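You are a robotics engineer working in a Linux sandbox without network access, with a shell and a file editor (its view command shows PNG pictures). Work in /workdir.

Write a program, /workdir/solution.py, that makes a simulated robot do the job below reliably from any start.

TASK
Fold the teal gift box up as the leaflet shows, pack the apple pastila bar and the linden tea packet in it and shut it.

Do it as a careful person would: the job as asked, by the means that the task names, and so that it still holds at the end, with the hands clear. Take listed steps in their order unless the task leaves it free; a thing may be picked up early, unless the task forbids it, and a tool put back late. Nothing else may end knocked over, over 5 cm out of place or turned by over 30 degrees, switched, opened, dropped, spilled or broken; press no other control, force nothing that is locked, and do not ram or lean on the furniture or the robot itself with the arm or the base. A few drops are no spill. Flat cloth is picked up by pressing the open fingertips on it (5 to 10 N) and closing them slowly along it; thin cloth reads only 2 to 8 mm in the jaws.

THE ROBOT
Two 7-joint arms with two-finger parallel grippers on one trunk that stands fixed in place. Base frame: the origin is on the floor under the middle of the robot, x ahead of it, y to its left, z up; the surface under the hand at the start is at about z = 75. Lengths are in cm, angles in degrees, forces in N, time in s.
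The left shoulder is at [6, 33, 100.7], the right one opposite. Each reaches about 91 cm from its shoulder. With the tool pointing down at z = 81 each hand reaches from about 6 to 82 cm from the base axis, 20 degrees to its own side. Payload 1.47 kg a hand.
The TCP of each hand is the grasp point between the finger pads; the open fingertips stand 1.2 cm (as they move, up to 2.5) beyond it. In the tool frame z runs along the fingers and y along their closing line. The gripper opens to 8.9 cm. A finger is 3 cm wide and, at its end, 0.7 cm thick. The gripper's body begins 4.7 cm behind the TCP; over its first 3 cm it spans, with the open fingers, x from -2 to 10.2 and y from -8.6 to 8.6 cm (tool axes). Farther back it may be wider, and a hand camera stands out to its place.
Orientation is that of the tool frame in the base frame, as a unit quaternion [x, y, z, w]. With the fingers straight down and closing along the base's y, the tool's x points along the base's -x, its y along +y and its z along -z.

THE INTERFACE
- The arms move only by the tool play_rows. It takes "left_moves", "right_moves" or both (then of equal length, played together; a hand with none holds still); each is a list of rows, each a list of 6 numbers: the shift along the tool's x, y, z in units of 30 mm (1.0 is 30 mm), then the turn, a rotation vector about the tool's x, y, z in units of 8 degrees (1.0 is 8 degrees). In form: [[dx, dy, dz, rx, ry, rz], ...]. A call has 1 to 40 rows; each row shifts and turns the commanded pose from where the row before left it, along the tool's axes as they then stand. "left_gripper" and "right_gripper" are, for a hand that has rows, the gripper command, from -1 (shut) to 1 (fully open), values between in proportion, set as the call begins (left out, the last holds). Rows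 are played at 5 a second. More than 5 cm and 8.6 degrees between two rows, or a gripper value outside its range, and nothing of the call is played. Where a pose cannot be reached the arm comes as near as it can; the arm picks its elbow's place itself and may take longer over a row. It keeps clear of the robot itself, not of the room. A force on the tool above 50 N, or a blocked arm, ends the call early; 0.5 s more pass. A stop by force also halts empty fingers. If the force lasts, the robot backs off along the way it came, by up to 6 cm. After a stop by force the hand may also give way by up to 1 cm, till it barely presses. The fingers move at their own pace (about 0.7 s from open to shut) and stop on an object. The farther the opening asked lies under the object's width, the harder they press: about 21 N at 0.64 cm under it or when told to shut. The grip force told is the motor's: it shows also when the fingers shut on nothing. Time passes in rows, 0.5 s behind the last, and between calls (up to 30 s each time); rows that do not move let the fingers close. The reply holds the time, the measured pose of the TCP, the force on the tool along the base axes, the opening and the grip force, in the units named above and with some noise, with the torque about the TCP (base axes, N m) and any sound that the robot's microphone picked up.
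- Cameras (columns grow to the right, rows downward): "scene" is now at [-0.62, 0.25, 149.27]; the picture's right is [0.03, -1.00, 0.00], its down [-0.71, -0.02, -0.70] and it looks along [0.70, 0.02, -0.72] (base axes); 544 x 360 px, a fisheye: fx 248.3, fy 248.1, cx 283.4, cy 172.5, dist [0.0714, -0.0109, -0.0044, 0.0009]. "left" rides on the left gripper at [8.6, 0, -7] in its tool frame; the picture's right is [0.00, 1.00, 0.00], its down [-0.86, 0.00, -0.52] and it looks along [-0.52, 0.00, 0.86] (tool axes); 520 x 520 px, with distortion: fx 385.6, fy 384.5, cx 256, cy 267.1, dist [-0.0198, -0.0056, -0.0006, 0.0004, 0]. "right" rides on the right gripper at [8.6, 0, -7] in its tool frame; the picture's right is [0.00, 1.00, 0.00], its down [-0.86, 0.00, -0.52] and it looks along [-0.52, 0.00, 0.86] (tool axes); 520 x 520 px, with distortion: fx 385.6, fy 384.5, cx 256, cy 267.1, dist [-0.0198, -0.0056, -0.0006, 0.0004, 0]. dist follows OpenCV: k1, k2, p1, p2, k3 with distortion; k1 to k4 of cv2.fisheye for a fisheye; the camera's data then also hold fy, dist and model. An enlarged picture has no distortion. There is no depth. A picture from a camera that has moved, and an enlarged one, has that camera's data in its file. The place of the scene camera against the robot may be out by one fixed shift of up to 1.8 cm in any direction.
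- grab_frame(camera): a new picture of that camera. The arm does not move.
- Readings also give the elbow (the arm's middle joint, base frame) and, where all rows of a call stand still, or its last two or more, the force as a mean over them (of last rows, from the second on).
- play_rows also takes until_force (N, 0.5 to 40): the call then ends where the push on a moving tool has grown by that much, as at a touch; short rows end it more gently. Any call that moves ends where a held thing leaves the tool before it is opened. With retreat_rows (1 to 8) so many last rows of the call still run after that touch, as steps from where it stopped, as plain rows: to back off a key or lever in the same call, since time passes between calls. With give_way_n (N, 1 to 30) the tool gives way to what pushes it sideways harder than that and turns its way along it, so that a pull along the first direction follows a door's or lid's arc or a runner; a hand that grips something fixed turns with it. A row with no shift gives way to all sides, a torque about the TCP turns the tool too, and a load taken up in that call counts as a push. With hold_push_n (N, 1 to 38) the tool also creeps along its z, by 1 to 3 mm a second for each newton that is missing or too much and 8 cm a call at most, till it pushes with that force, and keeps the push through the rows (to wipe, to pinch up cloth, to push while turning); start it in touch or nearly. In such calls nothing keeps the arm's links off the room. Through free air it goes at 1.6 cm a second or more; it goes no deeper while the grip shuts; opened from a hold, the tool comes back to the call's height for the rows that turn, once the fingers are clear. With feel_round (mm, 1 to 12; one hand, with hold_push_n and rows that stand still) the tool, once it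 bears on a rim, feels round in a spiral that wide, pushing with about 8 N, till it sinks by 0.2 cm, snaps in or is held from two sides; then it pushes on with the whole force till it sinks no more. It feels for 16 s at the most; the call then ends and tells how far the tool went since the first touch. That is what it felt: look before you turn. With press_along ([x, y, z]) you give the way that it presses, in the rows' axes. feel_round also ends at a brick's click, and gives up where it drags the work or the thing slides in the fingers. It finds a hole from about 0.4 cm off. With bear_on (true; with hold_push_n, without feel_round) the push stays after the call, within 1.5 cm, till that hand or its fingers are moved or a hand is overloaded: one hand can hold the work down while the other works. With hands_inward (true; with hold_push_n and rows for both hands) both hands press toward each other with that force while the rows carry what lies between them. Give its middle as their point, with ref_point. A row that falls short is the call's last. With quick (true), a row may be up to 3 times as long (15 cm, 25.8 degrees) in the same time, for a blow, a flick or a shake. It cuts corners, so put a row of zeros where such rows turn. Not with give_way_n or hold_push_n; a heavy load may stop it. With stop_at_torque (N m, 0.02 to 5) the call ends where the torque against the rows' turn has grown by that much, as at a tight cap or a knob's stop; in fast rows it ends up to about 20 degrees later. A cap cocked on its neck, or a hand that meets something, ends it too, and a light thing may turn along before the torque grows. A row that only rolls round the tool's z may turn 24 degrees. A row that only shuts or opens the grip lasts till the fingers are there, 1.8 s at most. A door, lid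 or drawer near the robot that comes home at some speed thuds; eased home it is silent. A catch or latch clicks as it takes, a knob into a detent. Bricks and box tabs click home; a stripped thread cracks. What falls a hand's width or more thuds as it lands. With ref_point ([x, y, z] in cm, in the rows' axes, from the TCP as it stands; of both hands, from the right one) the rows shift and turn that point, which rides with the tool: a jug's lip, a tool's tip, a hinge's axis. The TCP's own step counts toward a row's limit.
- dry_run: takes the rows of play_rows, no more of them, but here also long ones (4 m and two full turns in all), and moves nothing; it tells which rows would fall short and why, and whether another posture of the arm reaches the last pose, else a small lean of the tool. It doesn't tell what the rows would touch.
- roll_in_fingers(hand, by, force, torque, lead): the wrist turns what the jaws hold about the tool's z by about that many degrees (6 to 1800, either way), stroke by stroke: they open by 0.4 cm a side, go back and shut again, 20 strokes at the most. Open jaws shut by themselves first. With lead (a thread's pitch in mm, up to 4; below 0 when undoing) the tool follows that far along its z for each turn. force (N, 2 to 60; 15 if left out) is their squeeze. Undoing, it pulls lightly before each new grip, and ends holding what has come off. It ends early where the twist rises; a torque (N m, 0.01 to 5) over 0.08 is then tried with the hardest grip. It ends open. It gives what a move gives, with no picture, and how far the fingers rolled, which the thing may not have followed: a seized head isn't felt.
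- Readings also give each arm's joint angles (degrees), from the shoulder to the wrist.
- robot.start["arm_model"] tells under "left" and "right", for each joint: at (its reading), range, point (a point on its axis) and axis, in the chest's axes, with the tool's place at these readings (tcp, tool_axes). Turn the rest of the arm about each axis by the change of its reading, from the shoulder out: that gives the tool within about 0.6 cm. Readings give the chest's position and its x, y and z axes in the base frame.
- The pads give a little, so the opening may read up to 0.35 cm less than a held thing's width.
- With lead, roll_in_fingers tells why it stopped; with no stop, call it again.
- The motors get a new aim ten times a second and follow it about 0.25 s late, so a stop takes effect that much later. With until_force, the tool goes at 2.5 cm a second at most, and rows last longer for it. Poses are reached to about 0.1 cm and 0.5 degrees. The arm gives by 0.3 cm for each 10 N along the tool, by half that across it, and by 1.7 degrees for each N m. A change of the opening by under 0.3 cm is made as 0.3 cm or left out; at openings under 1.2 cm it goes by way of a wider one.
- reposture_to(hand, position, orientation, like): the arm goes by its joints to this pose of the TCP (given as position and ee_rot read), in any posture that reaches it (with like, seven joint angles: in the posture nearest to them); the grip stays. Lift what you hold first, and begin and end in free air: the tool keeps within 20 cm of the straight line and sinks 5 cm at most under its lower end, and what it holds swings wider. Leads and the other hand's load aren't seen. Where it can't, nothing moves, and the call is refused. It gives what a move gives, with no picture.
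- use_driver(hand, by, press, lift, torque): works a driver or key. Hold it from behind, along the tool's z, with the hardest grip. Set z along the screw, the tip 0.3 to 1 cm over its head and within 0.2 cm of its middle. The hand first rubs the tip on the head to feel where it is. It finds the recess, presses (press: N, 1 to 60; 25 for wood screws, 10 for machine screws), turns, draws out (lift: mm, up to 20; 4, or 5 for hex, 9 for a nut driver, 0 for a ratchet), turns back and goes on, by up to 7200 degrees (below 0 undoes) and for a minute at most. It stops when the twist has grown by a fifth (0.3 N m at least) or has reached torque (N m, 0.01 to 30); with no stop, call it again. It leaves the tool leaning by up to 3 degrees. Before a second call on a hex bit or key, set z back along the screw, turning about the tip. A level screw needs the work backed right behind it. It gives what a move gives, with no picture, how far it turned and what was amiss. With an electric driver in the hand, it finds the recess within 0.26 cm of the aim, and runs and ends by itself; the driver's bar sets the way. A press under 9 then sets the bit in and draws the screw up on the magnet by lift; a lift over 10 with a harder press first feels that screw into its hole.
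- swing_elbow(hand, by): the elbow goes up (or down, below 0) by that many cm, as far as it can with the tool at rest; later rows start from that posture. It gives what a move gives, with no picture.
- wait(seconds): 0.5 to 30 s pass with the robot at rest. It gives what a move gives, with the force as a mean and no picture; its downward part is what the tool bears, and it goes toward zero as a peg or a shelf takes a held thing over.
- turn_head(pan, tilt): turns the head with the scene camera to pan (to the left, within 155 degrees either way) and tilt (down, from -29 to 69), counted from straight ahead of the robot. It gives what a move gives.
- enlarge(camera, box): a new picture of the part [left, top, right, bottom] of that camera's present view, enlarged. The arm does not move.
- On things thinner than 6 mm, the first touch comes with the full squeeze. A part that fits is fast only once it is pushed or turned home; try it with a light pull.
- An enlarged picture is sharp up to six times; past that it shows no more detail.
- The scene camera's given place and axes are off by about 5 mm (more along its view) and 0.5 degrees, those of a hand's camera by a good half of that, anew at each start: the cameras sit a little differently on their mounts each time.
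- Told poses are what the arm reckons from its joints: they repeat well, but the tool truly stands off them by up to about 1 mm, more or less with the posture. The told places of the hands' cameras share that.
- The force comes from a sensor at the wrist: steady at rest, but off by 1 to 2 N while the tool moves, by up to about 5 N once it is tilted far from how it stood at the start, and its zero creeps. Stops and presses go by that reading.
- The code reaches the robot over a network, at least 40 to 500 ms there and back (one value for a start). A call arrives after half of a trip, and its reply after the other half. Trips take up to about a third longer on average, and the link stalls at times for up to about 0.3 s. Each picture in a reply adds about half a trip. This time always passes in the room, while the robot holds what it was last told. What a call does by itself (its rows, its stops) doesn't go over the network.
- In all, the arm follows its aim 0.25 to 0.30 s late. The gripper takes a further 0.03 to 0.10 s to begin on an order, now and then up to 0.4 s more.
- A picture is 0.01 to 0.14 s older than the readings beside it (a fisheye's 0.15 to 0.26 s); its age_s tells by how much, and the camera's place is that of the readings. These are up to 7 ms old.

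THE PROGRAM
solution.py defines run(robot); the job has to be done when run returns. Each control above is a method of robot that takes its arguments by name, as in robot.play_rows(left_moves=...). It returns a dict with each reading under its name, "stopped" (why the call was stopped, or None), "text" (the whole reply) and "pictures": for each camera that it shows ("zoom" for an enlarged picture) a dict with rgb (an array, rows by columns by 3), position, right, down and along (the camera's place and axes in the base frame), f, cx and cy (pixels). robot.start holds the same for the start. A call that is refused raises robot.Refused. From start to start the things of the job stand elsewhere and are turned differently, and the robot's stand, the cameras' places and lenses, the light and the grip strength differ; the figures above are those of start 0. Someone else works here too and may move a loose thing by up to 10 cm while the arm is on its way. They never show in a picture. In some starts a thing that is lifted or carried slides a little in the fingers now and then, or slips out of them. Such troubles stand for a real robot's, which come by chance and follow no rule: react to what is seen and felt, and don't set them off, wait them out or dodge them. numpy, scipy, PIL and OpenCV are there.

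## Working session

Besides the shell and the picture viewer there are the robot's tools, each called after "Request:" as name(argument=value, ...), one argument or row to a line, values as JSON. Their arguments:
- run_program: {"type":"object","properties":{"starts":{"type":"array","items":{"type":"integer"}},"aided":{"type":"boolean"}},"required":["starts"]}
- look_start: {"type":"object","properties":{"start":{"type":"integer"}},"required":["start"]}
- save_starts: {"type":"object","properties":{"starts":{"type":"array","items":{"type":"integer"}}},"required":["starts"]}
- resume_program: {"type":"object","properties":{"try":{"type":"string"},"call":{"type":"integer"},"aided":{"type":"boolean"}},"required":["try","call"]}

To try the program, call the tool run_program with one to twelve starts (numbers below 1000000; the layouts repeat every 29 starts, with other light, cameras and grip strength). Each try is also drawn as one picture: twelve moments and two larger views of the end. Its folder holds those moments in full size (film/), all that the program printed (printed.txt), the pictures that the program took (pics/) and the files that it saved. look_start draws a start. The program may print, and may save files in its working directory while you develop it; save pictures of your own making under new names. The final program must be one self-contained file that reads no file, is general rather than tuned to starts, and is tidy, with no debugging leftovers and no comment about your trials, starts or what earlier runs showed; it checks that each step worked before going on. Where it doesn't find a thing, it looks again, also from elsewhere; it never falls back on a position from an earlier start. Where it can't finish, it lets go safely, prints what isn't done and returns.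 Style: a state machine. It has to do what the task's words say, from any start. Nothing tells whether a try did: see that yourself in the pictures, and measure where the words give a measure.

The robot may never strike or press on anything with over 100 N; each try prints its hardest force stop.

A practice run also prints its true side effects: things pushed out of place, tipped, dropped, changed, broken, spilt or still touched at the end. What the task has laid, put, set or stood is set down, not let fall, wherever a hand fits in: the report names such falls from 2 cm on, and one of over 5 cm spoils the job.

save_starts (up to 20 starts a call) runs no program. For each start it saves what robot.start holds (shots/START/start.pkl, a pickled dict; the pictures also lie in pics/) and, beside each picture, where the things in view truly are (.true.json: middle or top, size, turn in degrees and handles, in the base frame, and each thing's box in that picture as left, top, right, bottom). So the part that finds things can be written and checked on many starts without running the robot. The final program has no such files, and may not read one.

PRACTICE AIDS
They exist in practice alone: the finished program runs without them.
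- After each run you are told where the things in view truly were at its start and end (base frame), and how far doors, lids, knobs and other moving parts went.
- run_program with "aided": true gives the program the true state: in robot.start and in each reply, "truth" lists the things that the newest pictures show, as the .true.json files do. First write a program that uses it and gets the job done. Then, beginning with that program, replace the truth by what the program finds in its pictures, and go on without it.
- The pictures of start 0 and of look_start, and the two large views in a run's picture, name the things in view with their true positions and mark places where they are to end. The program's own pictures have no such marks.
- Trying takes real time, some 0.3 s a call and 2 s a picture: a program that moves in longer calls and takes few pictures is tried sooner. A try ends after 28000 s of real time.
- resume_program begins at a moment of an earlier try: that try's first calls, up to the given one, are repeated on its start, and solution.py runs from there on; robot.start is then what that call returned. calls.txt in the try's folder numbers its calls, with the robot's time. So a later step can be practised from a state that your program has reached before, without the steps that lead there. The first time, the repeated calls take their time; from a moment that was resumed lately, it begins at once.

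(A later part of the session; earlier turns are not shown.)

```bash
cd /workdir && cat dev/shim.py; cat solution.py; cat dev/steps.py; cat dev/geo.py; cat dev/p; nproc; free -g
```

```text
"""dev wrapper: logs truth, numbers calls, pickles the job at each state"""
import glob,pickle,sys,os,time
SRC=''.join(open(f).read() for f in sorted(glob.glob('/workdir/src/?_*.py')))
exec(compile(SRC,'main.py','exec'))
np.set_printoptions(precision=2,suppress=True,linewidth=220)
NAMES={'front':'front wall','back':'back wall','lid':'lid','tuck':'tuck flap'}
for s_,n_ in((1,'right'),(-1,'left')):
    for k_,v_ in(('front ear','front ear'),('back ear','back ear'),('outer','outer wall'),('top','wall top'),('inner','inner wall'),('wing','lid wing')): NAMES[k_,s_]=n_+' '+v_
def short(k): return {'front':'F','back':'B','lid':'lid','tuck':'T'}[k] if isinstance(k,str) else ('R' if k[1]>0 else 'L')+''.join(w[0] for w in k[0].split())
class Proxy:
    def __init__(s,robot,n=0):
        s.r=robot; s.n=n; s.Refused=robot.Refused; s.truth={}; s.seen=[]; s.pics=[]
        s.start=dict(robot.start)
        if 'arm_model' not in s.start: s.start['arm_model']=pickle.load(open('/workdir/shots/5/start.pkl','rb'))['arm_model']
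        s.note(s.start)
    def note(s,r):
        T=r.get('truth') or []
        if r.get('pictures'):
            s.seen=[t['name'].replace('teal gift box ','') for t in T]; s.truth.update(zip(s.seen,T))
        if r.get('stopped') and 'as was asked' not in r['text']: print(f'[{s.n} stop: {r["stopped"][:70]}]',end=' ')
        for l in r['text'].split('\n'):
            if 'out of reach' in l: print(f'[{s.n} {l[:16]}{l[56:150]}]',end=' ')
        if r.get('heard'): print(f'[{s.n} heard {r["heard"]}]',end=' ')
    def __getattr__(s,k):
        def f(**a):
            s.n+=1; r=getattr(s.r,k)(**a); s.note(r); s.last=r; return r
        return f
    def state(s):
        if 'teal gift box' not in s.seen: return None
        b=s.truth['teal gift box']; c=np.array(b['centre'][:2]); yaw=b['yaw']; A=[(0,0)]; P=[c]
        for n,l in {'front wall':(0,-5.4),'back wall':(0,5.4),'right outer wall':(8.83,0),'left outer wall':(-8.83,0)}.items():
            if n in s.seen: A.append(l); P.append(s.truth[n]['pivot'][:2])
        if len(A)>2:
            A=np.array(A,float); P=np.array(P); a=A-A.mean(0); p=P-P.mean(0)
            y2=np.degrees(np.arctan2((a[:,0]*p[:,1]-a[:,1]*p[:,0]).sum(),(a*p).sum())); yaw+=np.clip(wrap(y2-yaw),-.5,.5)
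            c=P.mean(0)-spin(UP,yaw)[:2,:2]@A.mean(0)
        return {'x':c[0],'y':c[1],'yaw':yaw,'tilt':b['tilt'],**{k:s.truth[n]['now'] for k,n in NAMES.items() if n in s.seen}}
class Stop(Exception): pass
class Dev(Job):
    stop=None; looks=[]; cheat=False
    def enter(s,state):
        px=s.arms.robot; s.arms.robot=None; s.arms.reading={k:v for k,v in s.arms.reading.items() if k not in('pictures','truth')}
        pickle.dump((state,px.n,s.__dict__),open(f'job_{px.n:03d}_{state}.pkl','wb')); s.arms.robot=px
        print(f'\n#{px.n} {state} t{s.arms.reading["clock"]:.0f}:',end=' ')
        if state==s.stop: raise Stop
        return super().enter(state)
    def look(s,expected=None,slack=8):
        prior=dict(s.box); px=s.arms.robot
        try: return super().look(expected,slack)
        finally:
            T=px.state(); pic=dict(px.last['pictures']['zoom']); Dev.looks.append((px.n,pic,prior,(expected or {},slack),dict(s.box),T))
            ag=s.eyes.agreement(View(pic),s.box)
            if T:
                e=spin(UP,T['yaw'])[:2,:2].T@[s.box['x']-T['x'],s.box['y']-T['y']]
                print(f"<{px.n} a{ag:.2f} e{e[0]:.2f},{e[1]:.2f},{wrap(s.box['yaw']-T['yaw']):.1f}",*[f"{short(k)}{s.box[k]:.0f}/{T[k]:.0f}" for k in NAMES if k in T and (abs(s.box[k]-T[k])>(2 if k in(expected or {}) else 12))],*([f"tilt{T['tilt']}"] if T['tilt']>1 else []),end='> ')
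                if s.cheat: s.box.update({k:v for k,v in T.items() if k!='tilt'})
            else: print(f"<{px.n} a{ag:.2f}",*[f"{short(k)}{s.box[k]:.0f}" for k in expected or {}],end='> ')
    def check_grip(s,hand,least,most,thing):
        print(f"w{s.arms.width(hand)}",end=' '); super().check_grip(hand,least,most,thing)
    def peek(s,tag='',hands=()):
        rims=np.concatenate(outlines(s.box)); s.eyes.zoom((rims.min(0)+rims.max(0))/2,25); T=s.arms.robot.state()
        if T:
            e=spin(UP,T['yaw'])[:2,:2].T@[T['x']-s.box['x'],T['y']-s.box['y']]
            print(f"({tag} d{e[0]:.1f},{e[1]:.1f},{wrap(T['yaw']-s.box['yaw']):.0f}",*[f"{short(k)}{T[k]:.0f}" for k in NAMES if k in T and abs(T[k])>1.5],*[f"{h[0]}{s.force(h).round(0)}" for h in hands],end=') ')
def dev_run(robot,resume=None,stop=None,cls=Dev,cheat=False):
    open('main.py','w').write(SRC); t0=time.time(); cls.stop=stop; cls.cheat=cheat
    px=Proxy(robot); job=cls(px); state='survey'
    if resume:
        class U(pickle.Unpickler):
            def find_class(s,m,n): return globals()[n] if n in('Arms','Eyes','Chain','View','Packet') else super().find_class(m,n)
        state,px.n,job.__dict__=U(open(glob.glob('/workdir/runs/'+resume)[0],'rb')).load(); job.arms.robot=px
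    try: job.run(state)
    except Stop: pass
    finally: pickle.dump(Dev.looks,open('looks.pkl','wb')); print(f'real {time.time()-t0:.0f}s')
    return job
import sys; sys.path.insert(0,'/workdir/dev')
from shim import *
class D(Dev):
    def lift_edge(s,hand,pad):
        s.loud=np.array([0,3,2.08]); super().lift_edge(hand,pad)
    loud=None
    def check_grip(s,*a): s.loud=None; super().check_grip(*a)
    def move(s,hand,*way,**o):
        r=super().move(hand,*way,**o)
        if s.loud is not None:
            print(s.where(hand,s.loud),s.force(hand).round(1),s.force(s.helper).round(1))
            if 'hold_push_n' in o: s.peek(); print()
        return r
def run(robot):
    Job.TRIES=1
    j=dev_run(robot,'060_start5/job_038*',cls=D,stop='fold_ears')
from prim import *
ITEM={'bar':('apple pastila bar',4.0),'tea':('linden tea packet',5.2)}
def item(b,k):
    t=b.truth[ITEM[k][0]]; return np.array(t['centre'],float),t['yaw']
def down(yaw,h):
    R=min((frame([0,0,-1],rz(yaw+a)[:,0]) for a in(0,180)),key=lambda R:-R[0,0]); return R
def pick(b,h,k):
    c,yaw=item(b,k); w=ITEM[k][1]; R=down(yaw,h); p=np.array([*c[:2],75.3+tip(w)])
    b.reach(**{h:(p+UP*8,R),h[0]+'g':(w+2.5)/8.9*2-1}); b.mv(h,(p,R),step=2); b.grip(h,w-.35,4)
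    print('pick',k,b.last[h+'_gripper_width'],b.last[h+'_grasp_force'],end=' | '); b.mv(h,(p+UP*3,R)); return p,R
def shift(b,h,k,xy):
    p,R=pick(b,h,k); q=np.array([*xy,p[2]]); b.mv(h,[(q+UP*3,R),(q+UP*.1,R)]); b.grip(h,ITEM[k][1]+2,3); b.rise(h,8)
def handle(b,h,x,cam,lean=0,a=88,w=4):
    R=rx(90-a)@tool((lean,0),cam); t=np.radians(a); u=np.array([0,-np.cos(t),np.sin(t)]); p=v3((x,-5.4))+UP*.15+u*3.9
    b.reach(**{h:b.P(p+u*5,R),h[0]+'g':w/8.9*2-1}); b.mv(h,b.P(p,R),step=2); b.grip(h,0,4)
def padof(R,d,w): return [0,np.sign(R[:,1]@v3(d))*w/2,tip(w)]
def ray(H,d,r,a): t=np.radians(a); return v3(H)+UP*.15+r*(v3(d)*np.cos(t)+UP*np.sin(t))
def back(b,K,F,cam):
    H=v3((0,-5.4))+UP*.15; HB=(0,5.4); d=(0,1); w=6
    b.turn(F,H,(-1,0),-53,still=2); b.log('up',F)
    R=plane_tool(d,52,cam); pad=padof(R,d,w)
    b.reach(**{K:b.P((0,31,4),R,pad),K[0]+'g':w/8.9*2-1}); b.mv(K,[b.P((0,31,1.0),R,pad),b.P((0,25,1.0),R,pad)],step=1.5); b.log('in',K)
    b.turn(F,H,(-1,0),45,still=2); b.log('back',F)
    b.grip(F,4,3); b.rise(F,5,-b.cmd[F][1][:,2]); b.log('free'); b.locate([0,0,0])
    R0=tool((0,-20),(0,-1)); P=b.over((0,-2.0),R0,5,.8); ax=-P[1][:,2]
    b.reach(**{F:(P[0]+ax*9,P[1]),F[0]+'g':5/8.9*2-1}); b.mv(F,P,step=2); b.push(F,P,22,-UP,still=6,bear_on=True); b.log('held',F); b.locate([0,0,0]); b.watch(b.W([0,14,5]),22)
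    for a0,a1 in((4,50),(50,85),(85,98),(98,48)):
        b.mv(K,[b.P(ray(HB,d,19.3,a),R,pad) for a in np.linspace(a0,a1,8)],step=2); b.log(a1,K)
    b.mv(K,b.P(ray(HB,d,26,40),R,pad)); b.log('rel',F); print()
    R=plane_tool(d,55,cam)
    b.mv(K,[b.P((0,24,5),R,BALL),b.ball(HB,d,5.2,45,R)],w=0); b.log('near',K); b.locate([0,0,0]); b.watch(b.W([0,8,5]),22)
    b.arc(K,HB,d,5.2,45,75,R); R=plane_tool(d,45,cam)
    for a0,a1 in((80,100),(100,125),(125,140),(140,150),(150,160)): b.arc(K,HB,d,4.8,a0,a1,R,still=2); b.log(a1,K)
    b.r.wait(seconds=10)
    b.arc(K,HB,d,4.8,160,70,R); b.log('rest',F)
    b.mv(K,b.P((0,20,3),plane_tool(d,55,cam),BALL)); b.mv(K,b.P((0,26,8),R,BALL)); b.park(K)
    b.rise(F,12,ax); b.locate([0,0,0]); b.log('end')
def carry(b,h,xy,yaw):
    y0=np.degrees(np.arctan2(b.B[1,0],b.B[0,0])); a=(yaw-y0+180)%360-180; n=int(abs(a)/5)+2; P=b.cmd[h]; d=np.array([*xy,75])-b.c
    b.mv(h,[(Q[0]+d*i/n,Q[1]) for i in range(1,n+1) for Q in[about(P,b.c,UP,a*i/n)]],step=2,still=2); b.locate([0,0,0])
def ear(b,h,s,t,end=(-3,3.1)):
    P=lambda u,v,l,z=1.4:b.P((s*(8.5+u),t*(5.5-v),z),tool((s*l,0),(0,-1)))
    b.reach(**{h:P(9,-3,48,8),h[0]+'g':-1}); b.mv(h,[P(8,-3,48),P(3.5,-3,48)],step=2); b.watch(b.W([s*10,t*4,3]),14)
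    for u,v,l in((3.2,-1,48),(2.2,1,48),(.4,3,44),(-1.8,3.6,30),(*end,27)):
        b.mv(h,P(u,v,l),step=1)
    b.r.wait(seconds=3)
    b.mv(h,[P(-1.8,3.6,27),P(.5,3.2,40),P(4,3,48),P(7,3,48,6)],step=1.5); b.log('ear',h,only=('F','B','Lfe','Lbe','Rfe','Rbe'))
def wingup(b,h,g,s):
    d=(s,0); w=6.2; HS=(s*8.83,0); cam=(0,-1); m=lambda x,z:v3((s*x,0,z))
    b.turn(g,(-s*8.83,0,0),(0,-s),8,still=2); b.watch(b.W([s*14,0,3]),16); b.log('roll',g,SIDE[s])
    R=plane_tool(d,52,cam); pad=padof(R,d,w)
    b.reach(**{h:b.P(m(25,4),R,pad),h[0]+'g':w/8.9*2-1}); b.mv(h,[b.P(m(25,1),R,pad),b.P(m(19.3,1),R,pad)],step=1.5)
    b.turn(g,(-s*8.83,0,0),(0,-s),-8)
    b.mv(h,[b.P(ray(HS,d,10.5,a),R,pad) for a in np.linspace(5,90,14)],step=1.5); b.log(90,h,SIDE[s])
    b.mv(h,[b.P(ray((s*8.5,0,6.5),d,4.2,a)+UP*.3,R,pad) for a in np.linspace(90,165,11)],step=1); b.log(165,h,SIDE[s])
    b.mv(h,[b.P(m(x,z),R,pad) for x,z in((7,10),(12,10.5),(21,10))],step=2); b.log('rel',h,SIDE[s]); print()
def rollin(b,h,g,s,sq=True):
    d=(s,0); cam=(0,-1); w=3.5
    def P(x,z,l,w=w):
        R=plane_tool(d,l,cam); return b.P(v3((s*x,0,z)),R,padof(R,d,w))
    b.mv(h,P(21,5,52),w=w,still=2); b.mv(h,[P(17,4.6,52),P(12,5.3,52)],step=1.5); b.log('up',h,SIDE[s])
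    for x,z,l in((10,5.6,52),(9.2,5.6,45),(9.1,5.5,28),(9.1,5.3,12)):
        b.mv(h,P(x,z,l),step=.4,turn=3,still=2); b.log(l,h,SIDE[s])
    if sq: square(b,g); b.log('sq',h,SIDE[s])
    b.mv(h,[P(9.1,5,0),P(9.1,2.8,0),P(9.05,1,0)],step=.4,turn=3,still=2); b.log('low',h,SIDE[s])
    for w in(2.4,1.5,0): b.mv(h,P(9.05,1,0,max(w,1)),w=w,step=.3,still=4)
    b.log(f"sq {b.last[h+'_gripper_width']}",h,SIDE[s])
    b.grip(h,3,4); b.rise(h,7); b.log('open',h,only=SIDE[s])
def wall(b,h,s,lean=0,y=0):
    R=tool((0,-lean),(0,-1)); ax=-R[:,2]; p=v3((s*8.5,y,2.5))
    b.reach(**{h:b.P(p+ax*7,R),h[0]+'g':3.5/8.9*2-1}); b.mv(h,b.P(p,R),step=2); b.grip(h,0,4)
def put(b,h,k,p,cam):
    c,yaw=item(b,k); P,R=pick(b,h,k); w=ITEM[k][1]; b.mv(h,(P+UP*12,R))
    R=tool((0,0),cam); Q=lambda z:b.P((p[0],p[1],z),R,[0,0,tip(w)])
    b.reach(**{h:Q(11)}); b.mv(h,Q(p[2]+1.2),step=1.5); b.mv(h,Q(p[2]-.3),step=.2,until_force=3); b.log(f'put {b.loc(h)[2]:.1f}',h); say(b)
    b.grip(h,w+.7,4); b.rise(h,10)
def say(b):
    ex=[x[:120] for x in b.extra(b.last) if 'stops so far' not in x]
    if ex: print(ex,end=' ')
def tuckin(b,h,s):
    d=(s,0); w=6.2; cam=(0,-1); m=lambda x,z:v3((s*x,0,z)); R=plane_tool(d,52,cam); pad=padof(R,d,w)
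    b.mv(h,b.P(m(9.1,4.3),R,pad),step=1)
    for l,w,z in((35,5.8,4.3),(18,5.4,4.3),(0,4.8,4),(0,4.2,2.8),(0,3,2.8),(0,2,2.8),(0,0,2.8),(0,0,2),(0,0,1)):
        R=plane_tool(d,l,cam); pad=padof(R,d,max(w,1)); b.mv(h,b.P(m(9.0,z),R,pad),w=w,step=.5,turn=4,still=3); say(b)
        if w<5: b.log(f'{w},{z}',h,only=SIDE[s])
    print(b.last[h+'_gripper_width']); b.grip(h,3,4); b.log('open',h,only=SIDE[s])
SIDE={s:[k+x for x in('o','t','i')]+['B','F'] for s,k in((1,'R'),(-1,'L'))}
def clamp(b,h,s,y=.4):
    R=tool((0,0),(0,-1)); P=lambda z:b.P((s*8.5,y,z),R)
    b.reach(**{h:P(9),h[0]+'g':3/8.9*2-1}); b.mv(h,P(2.9),step=2); b.grip(h,0,4); b.log('clamp',h,'BF')
def square(b,h):
    z=lambda:b.pose(h)[0][2]-75-2.42
    for i in range(8):
        b.rise(h,min(.9,z()-.7),-UP)
        if z()<1.0 or b.Fb(h)[2]>38: break
    b.rise(h,(b.Fb(h)[2]-8)*.05); b.log(f'square {z():.1f}',h); print()

def overtop(b,h,s,first=True):
    d=(s,0); cam=(0,-1); m=lambda x,z:v3((s*x,0,z)); w=6.2; R=plane_tool(d,52,cam); pad=padof(R,d,w)
    if first: b.mv(h,[b.P(m(14,10),R,pad),b.P(m(22,8),R,pad)],step=2); b.log('rel',h,SIDE[s])
    P=lambda x,z,l:b.P(m(x,z),plane_tool(d,l,cam),BALL)
    b.mv(h,P(21,6,50),w=0,still=2); b.mv(h,[P(16,5.5,50),P(13,7.5,50),P(10.3,8.3,48)],step=1.5); b.log('up',h,SIDE[s])
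    for x,z,l in((9.2,8.9,38),(8,8.9,25),(7,8.3,12),(6.6,7.5,0),(6.4,6.8,-8),(6.4,6.2,-15),(6.5,5.6,-20),(6.6,5.1,-22)):
        b.mv(h,P(x,z,l),step=.4,turn=3,still=2); b.log(z,h,SIDE[s])
    b.mv(h,[P(6.4,7,-8),P(7,8.6,12),P(9.2,9.2,38),P(13,8.5,50),P(20,7,50)],step=1.5); b.log('rel',h,SIDE[s]); print()
    b.mv(h,b.P(m(19,4.3),R,pad),w=w,still=2)
def straddle(b,h,s):
    d=(s,0); w=6.2; cam=(0,-1); m=lambda x,z:v3((s*x,0,z)); R=plane_tool(d,52,cam); pad=padof(R,d,w)
    b.mv(h,b.P(m(9.1,4.3),R,pad),step=1,w=w)
    for l,w,z in((35,5.8,4.3),(18,5.4,4.3),(0,4.8,4),(0,4.2,2.8),(0,3,2.8),(0,2,2.8),(0,0,2.8)):
        R=plane_tool(d,l,cam); pad=padof(R,d,max(w,1)); b.mv(h,b.P(m(9.0,z),R,pad),w=w,step=.5,turn=4,still=3)
        if w<5: b.log(f'{w}',h,only=SIDE[s])
    b.grip(h,3,4); b.rise(h,6); b.log('open',h,only=SIDE[s])
def click(b,h,s):
    R=tool((0,0),(0,-1)); b.mv(h,b.P((s*8.3,0,8),R),w=0,still=3); b.mv(h,b.P((s*8.3,0,7),R))
    r=b.push(h,b.cmd[h],36,-UP,still=12); b.log('press',h,SIDE[s]); say(b); b.rise(h,4); b.log('up',h,SIDE[s]); print()
EX=np.array([1.,0,0]); HL=np.array([0,5.4,6.46])
def lidframe(phi):
    t=np.radians(phi); return np.array([0,np.cos(t),np.sin(t)]),np.array([0,-np.sin(t),np.cos(t)])
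def cs(a): return np.cos(np.radians(a)),np.sin(np.radians(a))
def wingpose(s,phi,th,r=1.8,back=0,tau=40,l=5.6):
    u,n=lidframe(phi); c,k=cs(th); e=c*s*EX+k*n; c,k=cs(tau); m=c*e+k*u
    return HL+s*7.7*EX+u*l+e*r+m*back,frame(-m,k*e-c*u)
def tuckpose(s,phi,th,r=1.5,back=0,tau=20):
    u,n=lidframe(phi); c,k=cs(th); e=c*u+k*n; c,k=cs(tau); m=c*e+k*s*EX
    return HL+u*10.44+e*r+m*back,frame(-m,c*s*EX-k*e)
def pinchpose(s,phi,deep,w,off,tuck=False):
    u,n=lidframe(phi); c,k=cs(10)
    if tuck: c,k=cs(20); m=c*u+k*s*EX; return HL+u*(10.44-deep)+n*(w/2-off),frame(-m,c*s*EX-k*u)
    m=c*s*EX+k*u; return HL+s*(7.7-deep)*EX+u*5.4+n*(w/2-off),frame(-m,c*u-k*s*EX)
def lidpt(phi,x,l,n):
    u,m=lidframe(phi); return HL+x*EX+l*u+n*m
def wgrip(s,phi,th,back=0,tau=55,r=2.3,l=6):
    return at(*wingpose(s,phi,th,r,back,tau,l),TIP)
def wpinch(s,phi,x,n,w,tau=28,l=5.2):
    """front pad's tip at (x,l,n) of the lid"""
    u,m=lidframe(phi); c,k=cs(tau); R=frame(-(c*s*EX+k*u),k*s*EX-c*u)
    return at(lidpt(phi,s*x,l,n),R,[0,np.sign(R[:,1]@m)*w/2,tip(w)])
def tuckpt(phi,th,r,out):
    u,n=lidframe(phi); e,m=lidframe(phi+th); return HL+u*10.44+e*r-m*out
def tball(s,phi,th,r,lean):
    return at(tuckpt(phi,th,r,1.3)-s*1.0*EX,tool((0,lean),(s,0)),BALL)
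def vhold(s,phi,th,w,tilt=0):
    """open jaws astride the tuck's crease"""
    u,n=lidframe(phi); e,m=lidframe(phi+th); z=unit(e-u); r=(w/2-.18)/np.sin(np.radians(90-th/2))
    R=rx(-tilt)@frame(z,s*EX); p=HL+u*(10.44-r)-n*.15
    return at(p,R,[0,np.sign(R[1,1])*w/2,tip(w)])

def backstop(s,gap,z=3.):
    R=frame(-unit([s*.5,.55,.72]),(s,0,0))
    return at([0,5.55+gap+1.0,z],R,BALL)
import numpy as np,cv2
from scipy.spatial import ConvexHull
from scipy.spatial.transform import Rotation as Rot
Z=np.array([0,0,1.])
def _panels():
    P={'floor':(None,None,None,[(-8.83,-5.4),(8.83,-5.4),(8.83,5.4),(-8.83,5.4)]),
     'front':('floor',(0,-5.4),(0,-1),[(-8.5,-5.4),(-8.5,-11.65),(8.5,-11.65),(8.5,-5.4)]),
     'back':('floor',(0,5.4),(0,1),[(-8.5,5.4),(8.5,5.4),(8.5,11.71),(-8.5,11.71)]),
     'lid':('back',(0,11.71),(0,1),[(-7.7,11.71),(7.7,11.71),(7.7,22.15),(-7.7,22.15)]),
     'tuck':('lid',(0,22.15),(0,1),[(-7.25,22.15),(7.25,22.15),(7.25,25.8),(6.7,27.2),(5.3,27.8),(-5.3,27.8),(-6.7,27.2),(-7.25,25.8)])}
    for s,n in((1,'R'),(-1,'L')):
        m=lambda q:[(s*x,y) for x,y in q]
        for t,w in((-1,'front'),(1,'back')):
            P[n+w]=(w,(s*8.5,0),(s,0),m([(8.5,t*5.7),(13.45,t*5.7),(13.45,t*10.2),(12.2,t*11.45),(8.5,t*11.45)]))
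        P[n+'outer']=('floor',(s*8.83,0),(s,0),m([(8.83,-5.55),(15.13,-5.55),(15.13,5.55),(8.83,5.55)]))
        P[n+'top']=(n+'outer',(s*15.13,0),(s,0),m([(15.13,-5.3),(15.81,-5.3),(15.81,5.3),(15.13,5.3)]))
        P[n+'inner']=(n+'top',(s*15.81,0),(s,0),m([(15.81,-5.15),(21.85,-4.85),(21.85,4.85),(15.81,5.15)]))
        P[n+'wing']=('lid',(s*7.7,0),(s,0),m([(7.7,11.8),(13.1,16.3),(13.1,19.5),(7.7,21.4)]))
    return P
PANELS=_panels()
def frames(A):
    F={'floor':(np.eye(3),np.zeros(3))}
    for n,(par,h,d,_) in PANELS.items():
        if par is None: continue
        h=np.array([*h,.15]); Q=Rot.from_rotvec(np.cross([*d,0],Z)*np.radians(A.get(n,0))).as_matrix(); R,t=F[par]
        F[n]=(R@Q,t+R@(h-Q@h))
    return F
def polys(A):
    F=frames(A); return {n:np.c_[np.array(p[3]),np.full(len(p[3]),.15)]@F[n][0].T+F[n][1] for n,p in PANELS.items()}
_S={}
def _samp(n):
    if n not in _S:
        q=np.array(PANELS[n][3],float); o=[a+(b-a)*t for a,b in zip(q,np.roll(q,-1,0)) for t in np.linspace(0,1,int(np.linalg.norm(b-a)/.3)+2)]
        g=[(x,y) for x in np.arange(q[:,0].min(),q[:,0].max(),.4) for y in np.arange(q[:,1].min(),q[:,1].max(),.4) if cv2.pointPolygonTest(q.astype(np.float32),(x,y),False)>0]
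        o=np.array(o+g); _S[n]=np.c_[o,np.full(len(o),.15)]
    return _S[n]
def cloud(A,names=None):
    F=frames(A); return {n:_samp(n)@F[n][0].T+F[n][1] for n in (names or PANELS)}
def tip(w): return 1.2-4.204+np.sqrt(5.5**2-(3.5465-(8.89-w)/2)**2)
_H={}
def hand(w):
    w=round(w,1)
    if w in _H: return _H[w]
    t=tip(w); parts={}
    pr=lambda yz,x0,x1:np.array([(x,y,z) for y,z in yz for x in(x0,x1)])
    circ=lambda c,r:[(c[0]+r*np.cos(a),c[1]+r*np.sin(a)) for a in np.arange(8)*np.pi/4]
    for s,n in((1,'+'),(-1,'-')):
        parts['f'+n]=pr([(s*(w/2+u),t-v) for u,v in[(0,0),(.48,0),(1.25,.7),(3.4,5.6),(3.4,6.6),(2.4,7),(.3,5),(0,4)]],-1.5,1.5)
        parts['k'+n]=pr(circ((s*(w/2+2.6),t-6.1),.9)+circ((s*3.5,-9.1),1.2)+circ((s*(w/2+1.1),t-4.6),.7)+circ((s*2,-7.6),.8),-1.5,1.5)
    parts['body']=np.r_[pr([(-3.5,-6.5),(3.5,-6.5)],-2,2),pr([(-5.2,-9),(5.2,-9),(-4.5,-15),(4.5,-15)],-3.75,3.75)]
    parts['cam']=np.r_[pr([(-2.1,-4.7),(2.1,-4.7),(-2.1,-9.5),(2.1,-9.5)],6.8,10.2)]
    parts['stalk']=np.r_[pr([(-1,-8),(1,-8)],7,9.5),pr([(-1,-17),(1,-17),(-1,-14),(1,-14)],3,4.5)]
    parts['wrist']=np.array([(x,y,z) for x,y in circ((0,0),4.8) for z in(-15,-32)])
    out={}
    for n,v in parts.items():
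        h=ConvexHull(v); E=np.unique(h.equations.round(4),axis=0)
        pts=np.concatenate([v[a]+(v[b]-v[a])*np.linspace(0,1,int(np.linalg.norm(v[b]-v[a])/.7)+2)[:,None] for s in h.simplices for a,b in((s[0],s[1]),(s[1],s[2]),(s[0],s[2]))])
        out[n]=(v,E,np.unique(pts.round(1),axis=0))
    _H[w]=out; return out
def dist(pose,w,pts):
    p,R=pose; l=(pts-p)@R; return min(((l@E[:,:3].T+E[:,3]).max(1).min(),n) for n,(v,E,_) in hand(w).items())
def hpts(pose,w): return np.concatenate([x[2] for x in hand(w).values()])@pose[1].T+pose[0]
def clear(pose,w,A,skip=()):
    return sorted((round(d-.15,1),n,k) for n,c in cloud(A).items() if n not in skip for d,k in[dist(pose,w,c)])
def hh(a,wa,b,wb): return min(dist(a,wa,hpts(b,wb)),dist(b,wb,hpts(a,wa)))
def draw(states,views=((0,2),(1,2),(0,1)),res=7,file='pics/m.png',lim={0:(-28,28),1:(-25,31),2:(-2,32)}):
    rows=[]
    for A,hands in states:
        ims=[]
        for i,j in views:
            im=np.full((int(56*res) if (0,1) in views else int(34*res),int(56*res),3),255,np.uint8)
            px=lambda q:np.c_[(q[:,i]-lim[i][0])*res,im.shape[0]-(q[:,j]-lim[j][0])*res].astype(np.int32)
            if j==2: cv2.polylines(im,[px(np.array([[-30,-30,0],[35,35,0.]]))],0,(200,150,100))
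            for q in polys(A).values(): cv2.polylines(im,[px(q)],1,(110,130,0),1,cv2.LINE_AA)
            for k,((p,R),w) in enumerate(hands):
                for v,_,_ in hand(w).values(): cv2.polylines(im,[cv2.convexHull(px(v@R.T+p))],1,((0,0,220),(200,0,0))[k%2],1,cv2.LINE_AA)
            ims.append(im)
        rows.append(np.hstack(ims))
    per=max(1,3//len(views)*1) if len(views)>1 else 4
    while len(rows)%per: rows.append(rows[0]*0+255)
    cv2.imwrite(file,np.vstack([np.hstack(rows[i:i+per]) for i in range(0,len(rows),per)]))
#!/bin/bash
d=$(ls -d /workdir/runs/*/ | tail -1); echo $d; cut -c1-${2:-230} $d/printed.txt | tail -${1:-60}; tail -1 $d/calls.txt
2
               total        used        free      shared  buff/cache   available
Mem:               3           0           3           0           0           3
Swap:              0           0           0
```

```bash
cd /workdir && cat runs/065_start5/printed.txt | tail -80; ls runs/065_start5 runs/065_start5/film
```

```text
#38 raise_front t66: <39 a0.99 e0.05,0.01,0.6> <41 a0.97 e0.06,-0.01,0.1> [ -2.46 -12.56   0.27] [-0.1  0.   0.2] [-8.4 -7.3 30.6]
[ -2.46 -12.58   0.12] [-0.3  0.   1. ] [-8.3 -7.2 30.6]
[ -2.5  -12.58   0.09] [ 0.9 -1.3  6.9] [-8.1 -7.  30.4]
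[ -2.52 -12.32   0.07] [ 0.5 -3.9  7.2] [-8.  -6.8 30.2]
[ -2.52 -11.9    0.08] [ 0.  -3.6  6.5] [-7.8 -6.7 30.1]
[ -2.53 -11.56   0.08] [ 0.2 -3.8  6.9] [-7.7 -6.6 30. ]
[ -2.56 -11.25   0.08] [ 0.1 -6.2  8. ] [-7.5 -6.4 29.8]
[ -2.55 -11.2    0.06] [ 1.1 -8.6  9.2] [-7.4 -6.3 29.8]
[-2.44 -2.69  4.61] [-0.2 -0.3  0.2] [-5.  -1.6 29.2]
( d0.4,0.8,0) 
[ -2.53 -12.7    4.75] [-0.1 -0.1  0.5] [-4.9 -1.5 29.1]
<56 a0.91 e0.07,-0.01,0.3> [ -2.47 -12.6    0.38] [-0.4  0.1 -0. ] [-4.8 -1.4 29.1]
[ -2.47 -12.56   0.2 ] [-0.3  0.1  0.3] [-4.9 -1.4 29.1]
[ -2.49 -12.53   0.11] [ 0.6 -0.3  4.3] [-4.8 -1.3 29. ]
[ -2.52 -12.22   0.08] [ 0.4 -3.5  6.5] [-4.6 -1.1 28.7]
[ -2.5  -11.89   0.09] [-0.1 -3.8  6.6] [-4.6 -1.1 28.7]
[ -2.53 -11.51   0.1 ] [ 0.1 -4.6  6.4] [-4.5 -1.1 28.7]
[ -2.55 -11.45   0.06] [ 0.5 -7.7  6.6] [-4.4 -1.  28.5]
[ -2.55 -11.43   0.05] [ 0.3 -9.1  7.6] [-4.3 -0.9 28.4]
[-2.5  -4.54  4.78] [-0.2 -0.   0.2] [-4.1 -0.7 30.2]
( d-0.0,0.1,0 F3) 
[ -2.48 -12.68   4.71] [-0.4 -0.1  0.1] [-3.9 -0.3 29.9]
<69 a0.90 e0.06,0.02,0.2> [ -2.57 -12.5    0.29] [-0.1 -0.1  0.1] [-3.8 -0.4 30. ]
[ -2.55 -12.45   0.13] [-0.2 -0.1  0.6] [-3.7 -0.3 29.9]
[ -2.54 -12.43   0.1 ] [ 0.6 -0.9  5.9] [-3.6 -0.2 29.8]
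[ -2.58 -12.17   0.1 ] [ 0.2 -2.8  5.3] [-3.6 -0.2 29.8]
[ -2.59 -11.76   0.09] [ 0.1 -3.5  6.4] [-3.4 -0.1 29.7]
[ -2.6  -11.49   0.08] [-0.9 -5.5  7. ] [-3.3  0.  29.5]
[ -2.59 -11.44   0.06] [-0.2 -8.1  8. ] [-3.2  0.1 29.5]
[-2.47 -9.84  4.15] [ 0.2 -4.9  0. ] [-2.8  0.7 29.5]
( d-0.0,0.1,0 F44) 
[ -2.58 -12.37   4.83] [-0.2 -0.   0.3] [-3.   0.7 29.4]
<81 a0.88 e0.06,0.01,0.0> [ -2.58 -13.11   1.06] [-0.3  0.1  0.6] [-2.8  0.5 29.5]
[-2.54 -6.78  5.78] [-0.6 -3.1  0.4] [-2.6  0.8 29.3]
[-2.53 -6.77  4.57] [-0.1 -3.1  1.9] [-2.5  0.8 29.1]
[-2.55 -8.31  4.58] [ 0.5 -3.9  2.2] [-2.5  0.9 29.1]
w0.27 <90 a0.96 e0.07,-0.03,0.2> 
#91 crease_front t169: <92 a0.94 e0.08,-0.05,0.1> <97 a0.88 e0.08,-0.08,0.1> 
#97 raise_back t180: w0.27 <102 a0.87 e0.08,-0.05,-0.1> <113 a0.09 e0.07,1.73,0.2 F80/77 B42/-0> Trouble in raising the back wall: the box does not look as it should.
Not done: raising the back wall, turning the box, folding the ears in, rolling the side walls over into their slots, packing, folding the lid's wings, shutting the lid.
real 492s
runs/065_start5:
calls.txt
film
film.png
job_038_raise_front.pkl
job_091_crease_front.pkl
job_097_raise_back.pkl
looks.pkl
main.py
pics
printed.txt
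solution.py

runs/065_start5/film:
00_63s.png
01_78s.png
02_84s.png
03_99s.png
04_111s.png
05_129s.png
06_136s.png
07_154s.png
08_173s.png
09_195s.png
10_212s.png
11_226s.png
```

```bash
cd /workdir && grep -n "def flift" -A22 dev/prim.py; for r in 061 062 063 064; do echo == $r; ls -d runs/${r}*; tail -25 runs/${r}*/printed.txt | cut -c1-200; done; grep -n "def lift_edge" -A16 runs/06[1-4]*/main.py | cut -d- -f3- | cut -c1-170
```

```text
== 061
runs/061_start5

#38 raise_front t66: <39 a0.98 e0.05,-0.00,0.5> <41 a0.95 e0.08,-0.01,0.1> <44 a0.94 e0.06,-0.01,0.1> touch [ -2.95 -12.54   0.16]
[ -2.87 -12.27   0.19] [-0.1 -0.1  0.3] [-7.5 -7.6 29.6] [-2.9   4.38  0.78]
[ -2.87 -11.94   0.17] [-0.2 -0.2  0.3] [-7.4 -7.5 29.5] [-2.89  4.4   0.78]
[ -2.88 -11.65   0.13] [-0.5 -1.1  2. ] [-6.9 -6.5 28.9] [-2.89  4.4   0.78]
[ -2.86 -11.29   0.36] [ 0.9 -3.2  5.9] [-6.7 -6.3 28.7] [-2.89  4.4   0.78]
[ -2.89 -11.06   0.36] [ 0.3 -3.3  5.8] [-6.5 -6.2 28.6] [-2.88  4.41  0.78]
[ -2.95 -10.73   0.37] [-0.  -4.2  7.5] [-6.4 -6.1 28.5] [-2.9   4.43  0.78]
[ -2.96 -10.45   0.38] [ 0.2 -4.8  8.1] [-6.3 -6.  28.4] [-2.89  4.43  0.78]
[ -2.99 -10.2    0.37] [ 0.2 -4.4  7.8] [-6.3 -5.9 28.4] [-2.89  4.43  0.78]
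[-3.   -9.99  0.39] [-0.3 -4.7  8.2] [-6.2 -5.8 28.3] [-2.88  4.43  0.78]
[-2.99 -9.73  0.35] [-0.7 -4.1  7.3] [-7.1 -6.6 29.8] [-2.88  4.44  0.78]
[-2.98 -9.38  0.36] [-0.8 -4.3  7.6] [-7.3 -6.9 30.4] [-2.88  4.44  0.78]
[-2.97 -9.11  0.36] [-0.4 -4.7  8.2] [-7.2 -6.8 30.3] [-2.88  4.45  0.78]
Trouble in raising the front wall: the edge of the front wall was not felt.
[61 stop: stopped in row 3 (left hand): the held thing left the tool; the comman] Not done: raising the front wall, creasing the front wall, raising the back wall, turning the box, folding the ears in
real 120s
== 062
runs/062_start5

#38 raise_front t66: <39 a0.98 e0.05,-0.00,0.5> <41 a0.94 e0.09,-0.01,0.1> <44 a0.95 e0.06,0.01,0.1> touch [ -3.02 -12.59   0.3 ]
[ -2.98 -12.54   0.13] [-0.1 -0.1  0.5] [-7.8 -5.9 29.1]
[ -2.97 -12.5    0.1 ] [ 1.2 -1.4  6.5] [-7.7 -5.7 29. ]
[ -3.01 -12.21   0.11] [ 0.4 -2.8  5.2] [-7.6 -5.6 28.9]
[ -3.04 -11.84   0.09] [-0.2 -3.6  6.2] [-7.5 -5.4 28.8]
[ -3.01 -11.58   0.11] [ 0.8 -5.8  7. ] [-7.4 -5.3 28.7]
[ -3.02 -11.54   0.11] [ 1.9 -9.5  9.4] [-7.  -4.9 28.2]
[53 stop: stopped in row 8 (right hand): the held thing left the tool; the comma] [ -2.94 -11.34   0.25] [ 0.  -1.   0.2] [-5.5 -2.7 28.7]
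( d0.0,0.3,-0) 
[ -2.89 -10.91   1.56] [ 0.3 -8.7 -0.7] [-5.  -0.6 28.7]
( d0.1,0.5,-0 F12) 
[ -2.92 -10.78   2.12] [ 2.1 -9.1 -0.9] [-4.8 -0.2 28.9]
( d0.1,0.5,-0 F13 B2) 
[-3.05 -5.46  6.29] [-0.2 -0.2  0.2] [-4.7  0.1 28.7]
[-2.99 -5.31  4.55] [ 1.1 -1.5  2.9] [-5.1  0.5 28.3]
[-3.   -6.53  4.44] [-0.3 -0.1  0.2] [-4.5  0.1 28.6]
w0.0 Trouble in raising the front wall: the right hand does not hold the front wall.
[63 stop: stopped in row 3 (left hand): the held thing left the tool; the comman] Not done: raising the front wall, creasing the front wall, raising the back wall, turning the box, folding the ears in
real 134s
== 063
runs/063_start5

#38 raise_front t66: <39 a0.98 e0.05,-0.01,0.6> <41 a0.97 e0.08,-0.01,0.1> touch [ -2.41 -12.49   0.25]
[ -2.42 -12.47   0.12] [-0.2 -0.3  0.9] [-8.2 -7.2 29.1]
[ -2.42 -12.42   0.1 ] [ 0.5 -1.6  4.6] [-8.  -7.  28.9]
[ -2.45 -12.14   0.1 ] [ 1.  -3.2  6. ] [-7.9 -6.8 28.8]
[ -2.52 -11.75   0.08] [ 0.3 -3.4  6. ] [-7.7 -6.7 28.6]
[ -2.51 -11.42   0.12] [-0.1 -4.9  7.3] [-7.5 -6.6 28.5]
[ -2.49 -11.28   0.11] [ 0.9 -7.5  8.3] [-7.4 -5.8 28.9]
[ -2.47 -11.2    0.09] [ 1.1 -8.7  8.9] [-7.  -5.2 29.2]
[53 stop: stopped in row 7 (right hand): the held thing left the tool; the comma] [ -2.35 -11.05   0.2 ] [-0.1 -1.3  1.4] [-5.6 -3.3 28.4]
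( d0.2,0.6,0) 
[ -2.33 -10.65   1.37] [ 1.9 -8.6 -0.9] [-4.5 -1.2 28.5]
( d0.3,0.7,0 F11) 
[ -2.29 -10.41   2.25] [ 1.9 -8.6 -0.7] [-4.3 -1.  28.4]
( d0.3,0.7,0 F19) 
[-2.58 -5.46  6.33] [-0.3 -0.1  0.2] [-4.1 -1.1 28.6]
[-2.66 -5.52  4.47] [-0.4 -0.1  0.4] [-4.2 -1.2 28.6]
[-2.56 -6.89  4.45] [-0.2 -0.1  0.2] [-4.1 -1.1 28.5]
w0.0 Trouble in raising the front wall: the right hand does not hold the front wall.
Not done: raising the front wall, creasing the front wall, raising the back wall, turning the box, folding the ears in, rolling the side walls over into their slots, packing, folding the lid's wings, 
real 132s
== 064
runs/064_start5
[-2.55 -8.95  0.37] [ 0.4 -0.1  3.8] [-4.7 -1.4 29. ]
[-2.55 -8.55  0.37] [-0.1 -1.5  3.1] [-4.6 -1.4 28.9]
[-2.55 -8.26  0.36] [-0.1 -2.   3.5] [-4.5 -1.3 28.8]
[-2.58 -8.1   0.33] [ 0.5 -7.1  6.3] [-4.3 -1.1 28.6]
[-2.59 -8.05  0.3 ] [  1.8 -10.    8.5] [-4.3 -0.9 28.4]
[69 stop: stopped in row 6 (right hand): the held thing left the tool; the comma] [-2.56 -8.11  0.48] [ 0.3 -1.5  1.2] [-4.4 -1.2 28.8]
( d-0.1,0.0,-0 F2) 
[-2.57 -1.65  4.55] [-0.1 -0.1  0.2] [-4.3 -1.1 29. ]
( d-0.0,0.1,0 F4) 
[-2.5  -9.21  4.97] [ 0.1 -0.1  0.3] [-4.1 -0.7 28.7]
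<74 a0.91 e0.04,0.01,0.3> [-2.44 -9.11  0.57] [-0.3  0.4  0.6] [-4.2 -0.8 28.8]
[-2.56 -9.09  0.44] [ 0.1 -0.3  2. ] [-4.1 -0.8 28.8]
[-2.53 -9.08  0.35] [-1.5 -0.6  3.4] [-4.  -0.7 28.7]
[-2.5  -8.72  0.38] [-0.4 -1.8  3.4] [-3.9 -0.6 28.7]
[-2.47 -8.36  0.39] [-0.8 -1.6  3.5] [-3.9 -0.6 28.6]
[-2.49 -8.13  0.33] [-0.  -5.6  5.6] [-3.7 -0.4 28.5]
[-2.5  -8.09  0.29] [ 1.6 -8.9  7.6] [-3.6 -0.3 28.4]
[83 stop: stopped in row 5 (right hand): the held thing left the tool; the comma] [-2.49 -8.14  0.47] [-0.  -2.2  1.4] [-3.9 -0.6 28.8]
( d-0.0,0.0,-0 F2) 
[-2.53 -2.86  4.54] [-0.2 -0.1  0.2] [-4.1 -0.3 30.3]
( d-0.0,0.1,-0 F4) 
[-2.4  -9.18  4.94] [-0.2 -0.   0.4] [-3.8 -0.3 30.1]
<88 a0.89 e0.04,-0.01,0.2> Trouble in raising the front wall: the front wall's edge does not come up.
Not done: raising the front wall, creasing the front wall, raising the back wall, turning the box, folding the ears in, rolling the side walls over into their slots, packing, folding the lid's wings, 
real 246s
runs/061_start5/main.py:1082:    def lift_edge(self, hand, pad, height):
        """Presses a pad against the front wall's edge and drags that up by friction."""
        push = 10
        for _ in range(12):
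            felt = -self.force(hand)[1]
            if felt > 0.85 * push:
                break
            self.move(hand, shifted(self.aim(hand), (0.3 if felt < 1.5 else 0.05 * (push - felt)) * EY),
                      step=0.15, still=2)
        else:
            raise Failed("the edge of the front wall was not felt")
        for _ in range(6):
            missing = height - self.where(hand, pad)[2]
            if missing < 0.3:
                break
            aim = self.aim(hand)
            self.move(hand, shifted(aim, min(missing, 1.5) * UP), step=0.1,

runs/062_start5/main.py:1091:    def lift_edge(self, hand, pad, height):
        """Presses a pad against the front wall's edge and drags that up by friction."""
        push = 10
        self.feel(hand, -UP, 4, 0.2, "the table")
        self.feel(hand, EY, push, 0.4, "the edge of the front wall")
        for _ in range(6):
            missing = height - self.where(hand, pad)[2]
            if missing < 0.3:
                break
            aim = self.aim(hand)
            self.move(hand, shifted(aim, min(missing, 1.5) * UP), step=0.1,
                      hold_push_n=push, press_along=[*map(float, aim[1][1])])

    def crease_front(self):
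        """Folds the front wall far over, so that it stands nearly upright when it has sprung back."""
        hand = self.carrier
        if self.arms.width(hand) > 0.6:

runs/063_start5/main.py:1090:    def lift_edge(self, hand, pad):
        """Presses a pad against the front wall's edge and drags that up by friction."""
        push, height = 10, 2.2
        self.feel(hand, -UP, 4, 0.2, "the table")
        self.feel(hand, EY, push, 0.4, "the edge of the front wall")
        for _ in range(6):
            _, y, z = self.where(hand, pad)
            if z > height - 0.3:
                break
            aim = self.aim(hand)
            self.move(hand, shifted(aim, min(height - z, 1.5) * UP), step=0.1,
                      hold_push_n=push, press_along=[*map(float, aim[1][1])])
        slid = y + WALL_Y + np.sqrt((FRONT_EDGE - WALL_Y) ** 2 - z ** 2)
        if slid > 1.5 or -self.force(hand)[1] < push / 3:
            raise Failed("the front wall's edge slipped off the finger")
        self.box.update(zip("xy", box_frame(self.box)[0] + slid * box_frame(self.box)[1][:, 1]))


runs/064_start5/main.py:1116:    def lift_edge(self, hand, beside):
        """Presses a pad against the front wall's edge, drags that up by friction, and lets it go."""
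        push = 10
        self.travel(hand, beside(0.9, -4), 3.5)
        self.move(hand, beside(0.9, -0.2), step=2, still=2)
        self.feel(hand, -UP, 4, 0.2, "the table")
        self.feel(hand, EY, push, 0.4, "the edge of the front wall")
        top = self.where(hand)[2] + 4.7 - FRONT_HEIGHT * cos_sin(self.box["front"])[1]
        for _ in range(3):
            aim, missing = self.aim(hand), top - self.where(hand)[2]
            if missing > 0.5:
                self.move(hand, shifted(aim, missing * UP), step=0.125,
                          hold_push_n=push, press_along=[*map(float, aim[1][1])])
        self.move(hand, beside(1, -4.6), step=1.5, still=1)

    def crease_front(self):
        """Folds the front wall far over, so that it stands nearly upright when it has sprung back."""
```

```bash
cd /workdir && cat runs/032*/solution.py | head -60; cut -c1-250 runs/032*/printed.txt | head -30; cut -c1-400 runs/039*/printed.txt | head -30
```

```text
import sys,os
sys.path.insert(0,'/workdir/dev')
from prim import *
def run(robot):
    b=Job(robot); b.locate()
    K,F=('left','right') if b.B[1,1]>0 else ('right','left'); far=np.sign(b.B[0,0]); cam=(far,0)
    x0=3.
    b.mv(F,(b.cmd[F][0]+[0,-15,0],b.cmd[F][1]))
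    b.hold(K,(x0,.5),tool((0,45),cam),f=30)
    b.watch(b.W([0,-7,0]),30)
    h=F; d=v3((0,-1)); r=6.25
    R,pad,z0=b.flift(h,d,(x0,-11.65),cam,10,2.2)
    print()
    H=v3((x0,-5.4))
    for a,drop in((28,.3),(38,.6),(50,.6),(70,.6),(90,.6)):
        t=np.radians(a); b.mv(h,b.P(H+d*(r*np.cos(t)+.15)+UP*(r*np.sin(t)-drop),R,pad),step=.5,still=2); b.log(a,h)
    R=plane_tool(d,0,cam)
    b.mv(h,b.P(H+UP*4.1+d*-1.4,R,[0,0,2.42]),step=.5,still=2); b.log('down',h)
    b.mv(h,b.P(H+UP*4.1,R,[0,0,2.42]),w=0,step=.3,still=4); b.log('grip',h); print(b.last[h+'_gripper_width'],b.Mb(h))
    b.park(K); b.log('free',h)
    b.watch(b.W([0,-5,0]),30)
    a=90
    for a1 in(110,130,145,157,90):
        b.turn(h,H+UP*.15,(-1,0),a1-a,still=2); a=a1; b.log(f'{a} {b.Mb(h)[0]:.2f}',h)
    b.grip(h,4,3); b.log('rest'); print()
    for a1 in(65,50,35):
        b.grip(h,0,3); b.turn(h,H+UP*.15,(-1,0),a1-90,still=2); b.log(f'{a1} {b.Mb(h)[0]:.2f}',h); b.turn(h,H+UP*.15,(-1,0),90-a1); b.grip(h,6,3); b.log('rest')
z0=0.06 e=0.19:[-0.8 -9.2 1.4] d0.3,-0.2,-0 |   ! right err [ 0.19 -0.72 -1.46] ['stopped in row 4 (right hand): the held thing left the tool; the commanded pose is now the measured one']
0.1:[ 0.6 -2.3 0.3] d0.3,-0.2,-0 | 1.6:[ 1.4 -9.5 -1.6] F14 d0.3,-0.2,-0 | 2.3:[ 0.7 -8.8 -0.9] F20 d0.3,-0.2,-0 | 
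28:[-0.5 -9.4 0.1] F24 d0.3,-0.2,-0 | 38:[ -1.8 -10.9 2.3] F32 d0.3,-0.2,-0 | 50:[ -4.4 -11.1 6. ] F45 d0.3,-0.2,-0 | 70:[-6.4 -8.1 11.9] F68 d0.3,-0.2,-0 | 90:[-1.2 -2. 3.8] F97 d0.3,-0.2,-0 | down:[ 0.1 -2.7 1.7] F96 d0.3,-0.2,-0 | grip:[-2.4 -7.8 
  ! left err [-0.32  0.01 -1.99] []
SHORT t 49.9 | l [54.52 -1.39 79.38] F [ 0.6 -0.3  0.2] w 0.0 g 22.1 | r [55.98 -8.2  81.75] F [ 0.  -1.8  4.4] w 0.29 g 25.2
[ 38.   30.2 -10.8 115.1  89.8  37.4 -35.8]
Traceback (most recent call last):
  File "solution.py", line 20, in run
    b.park(K); b.log('free',h)
    ~~~~~~^^^
  File "/workdir/dev/prim.py", line 75, in _park
    P=s.cmd[h]; s.mv(h,(P[0]+UP*up,P[1]))
                ~~~~^^^^^^^^^^^^^^^^^^^^^
  File "/workdir/dev/prim.py", line 30, in mv
    return s.go(**{h:way},**kw)
           ~~~~^^^^^^^^^^^^^^^^
  File "/workdir/dev/lib.py", line 60, in go
    if not r['stopped'] and e>1 and 'hold_push_n' not in kw and 'give_way_n' not in kw: s.show('SHORT'); print(s.q(h)); raise RuntimeError('short')
                                                                                                                        ^^^^^^^^^^^^^^^^^^^^^^^^^^^
RuntimeError: short
up:[-0.6 0.3 0.8] F42 Rfe-4 Lfe-4 tilt5 | in:[ 0.5 -0.2 0.3] F42 Rfe-4 Lfe-4 tilt5 | back:[-0.4 -0.2 0.2] F85 Rfe-5 Lfe-5 tilt3 | free: F80 Rfe-5 Lfe-5 tilt3 | held:[-6.3 0.2 16.5] F80 Rfe-5 Lfe-5 B4 lid4 | 50:[ 1. 0.5 -0.5] F80 Rfe-5 Lfe-5 B41 lid12 T4 | 85:[-0.3 0.5 0.6] F80 Rfe-5 Lfe-5 B78 lid10 T3 | 98:[0.6 0.6 0.6] F80 Rfe-5 Lfe-5 B91 lid10 T3 | 48:[ 0.3 -0.3 0.3] F80 Rfe-5 Lfe-5 B47 lid2 T2 
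near:[ 0.6 0.2 -0.2] F80 Rfe-5 Lfe-5 B59 | 100:[ 0.5 3.3 -1.4] F80 Rfe-5 Lfe-5 B97 | 125:[-0.8 6.7 2.6] F80 Rfe-5 Lfe-5 B118 lid-8 | 140:[-0.4 10.3 5.8] F80 Rfe-5 Lfe-5 B127 lid-25 d0.2,-0.5,-0 | 150:[-1.5 12.8 8.4] F81 Rfe-5 Lfe-5 B136 Rbe-3 Lbe-3 lid-41 d0.2,-0.5,-0 | 160:[-0.8 11.5 13.5] F81 Rfe-5 Lfe-5 B142 Rbe-14 Lbe-14 lid-51 d0.4,-0.9,-1 | rest:[-3. -4.8 21.7] F82 Rfe-5 Lfe-5 B85 Rbe-5 Lbe-
3:[-0.3 -0.5 0. ] F89 Rfe-5 Lfe8 B74 Rbe-5 Lbe-5 | 2:[-0.5 -1.4 0.5] F89 Rfe-5 Lfe53 B74 Rbe-5 Lbe-5 | 0.2:[-1.7 -0.4 0.3] F90 Rfe-5 Lfe102 B74 Rbe-5 Lbe-5 | -1.8:[-0.2 1.2 0.6] F90 Rfe-5 Lfe138 B74 Rbe-5 Lbe-5 | -3:[-0.2 0.8 0.5] F90 Rfe-5 Lfe158 B74 Rbe-5 Lbe-5 | rest:[0.4 0.3 0.3] F90 Rfe-5 Lfe92 B74 Rbe-5 Lbe-5 lid-27 | 
3:[-0.7 1.9 0. ] F90 Rfe-5 Lfe92 B81 Rbe-5 Lbe11 | 2:[-0.5 2. 0.4] F90 Rfe-5 Lfe92 B85 Rbe-5 Lbe55 | 0.2:[-1.3 0.4 0.3] F90 Rfe-5 Lfe92 B85 Rbe-5 Lbe99 | -1.8:[-0.3 0. 0.7] F90 Rfe-5 Lfe92 B80 Rbe-5 Lbe134 | -3:[-0.4 -0.3 1.1] F90 Rfe-5 Lfe92 B75 Rbe-5 Lbe152 | rest:[0.4 0.3 0.4] F90 Rfe-5 Lfe92 B74 Rbe-5 Lbe89 lid-27 | 
```

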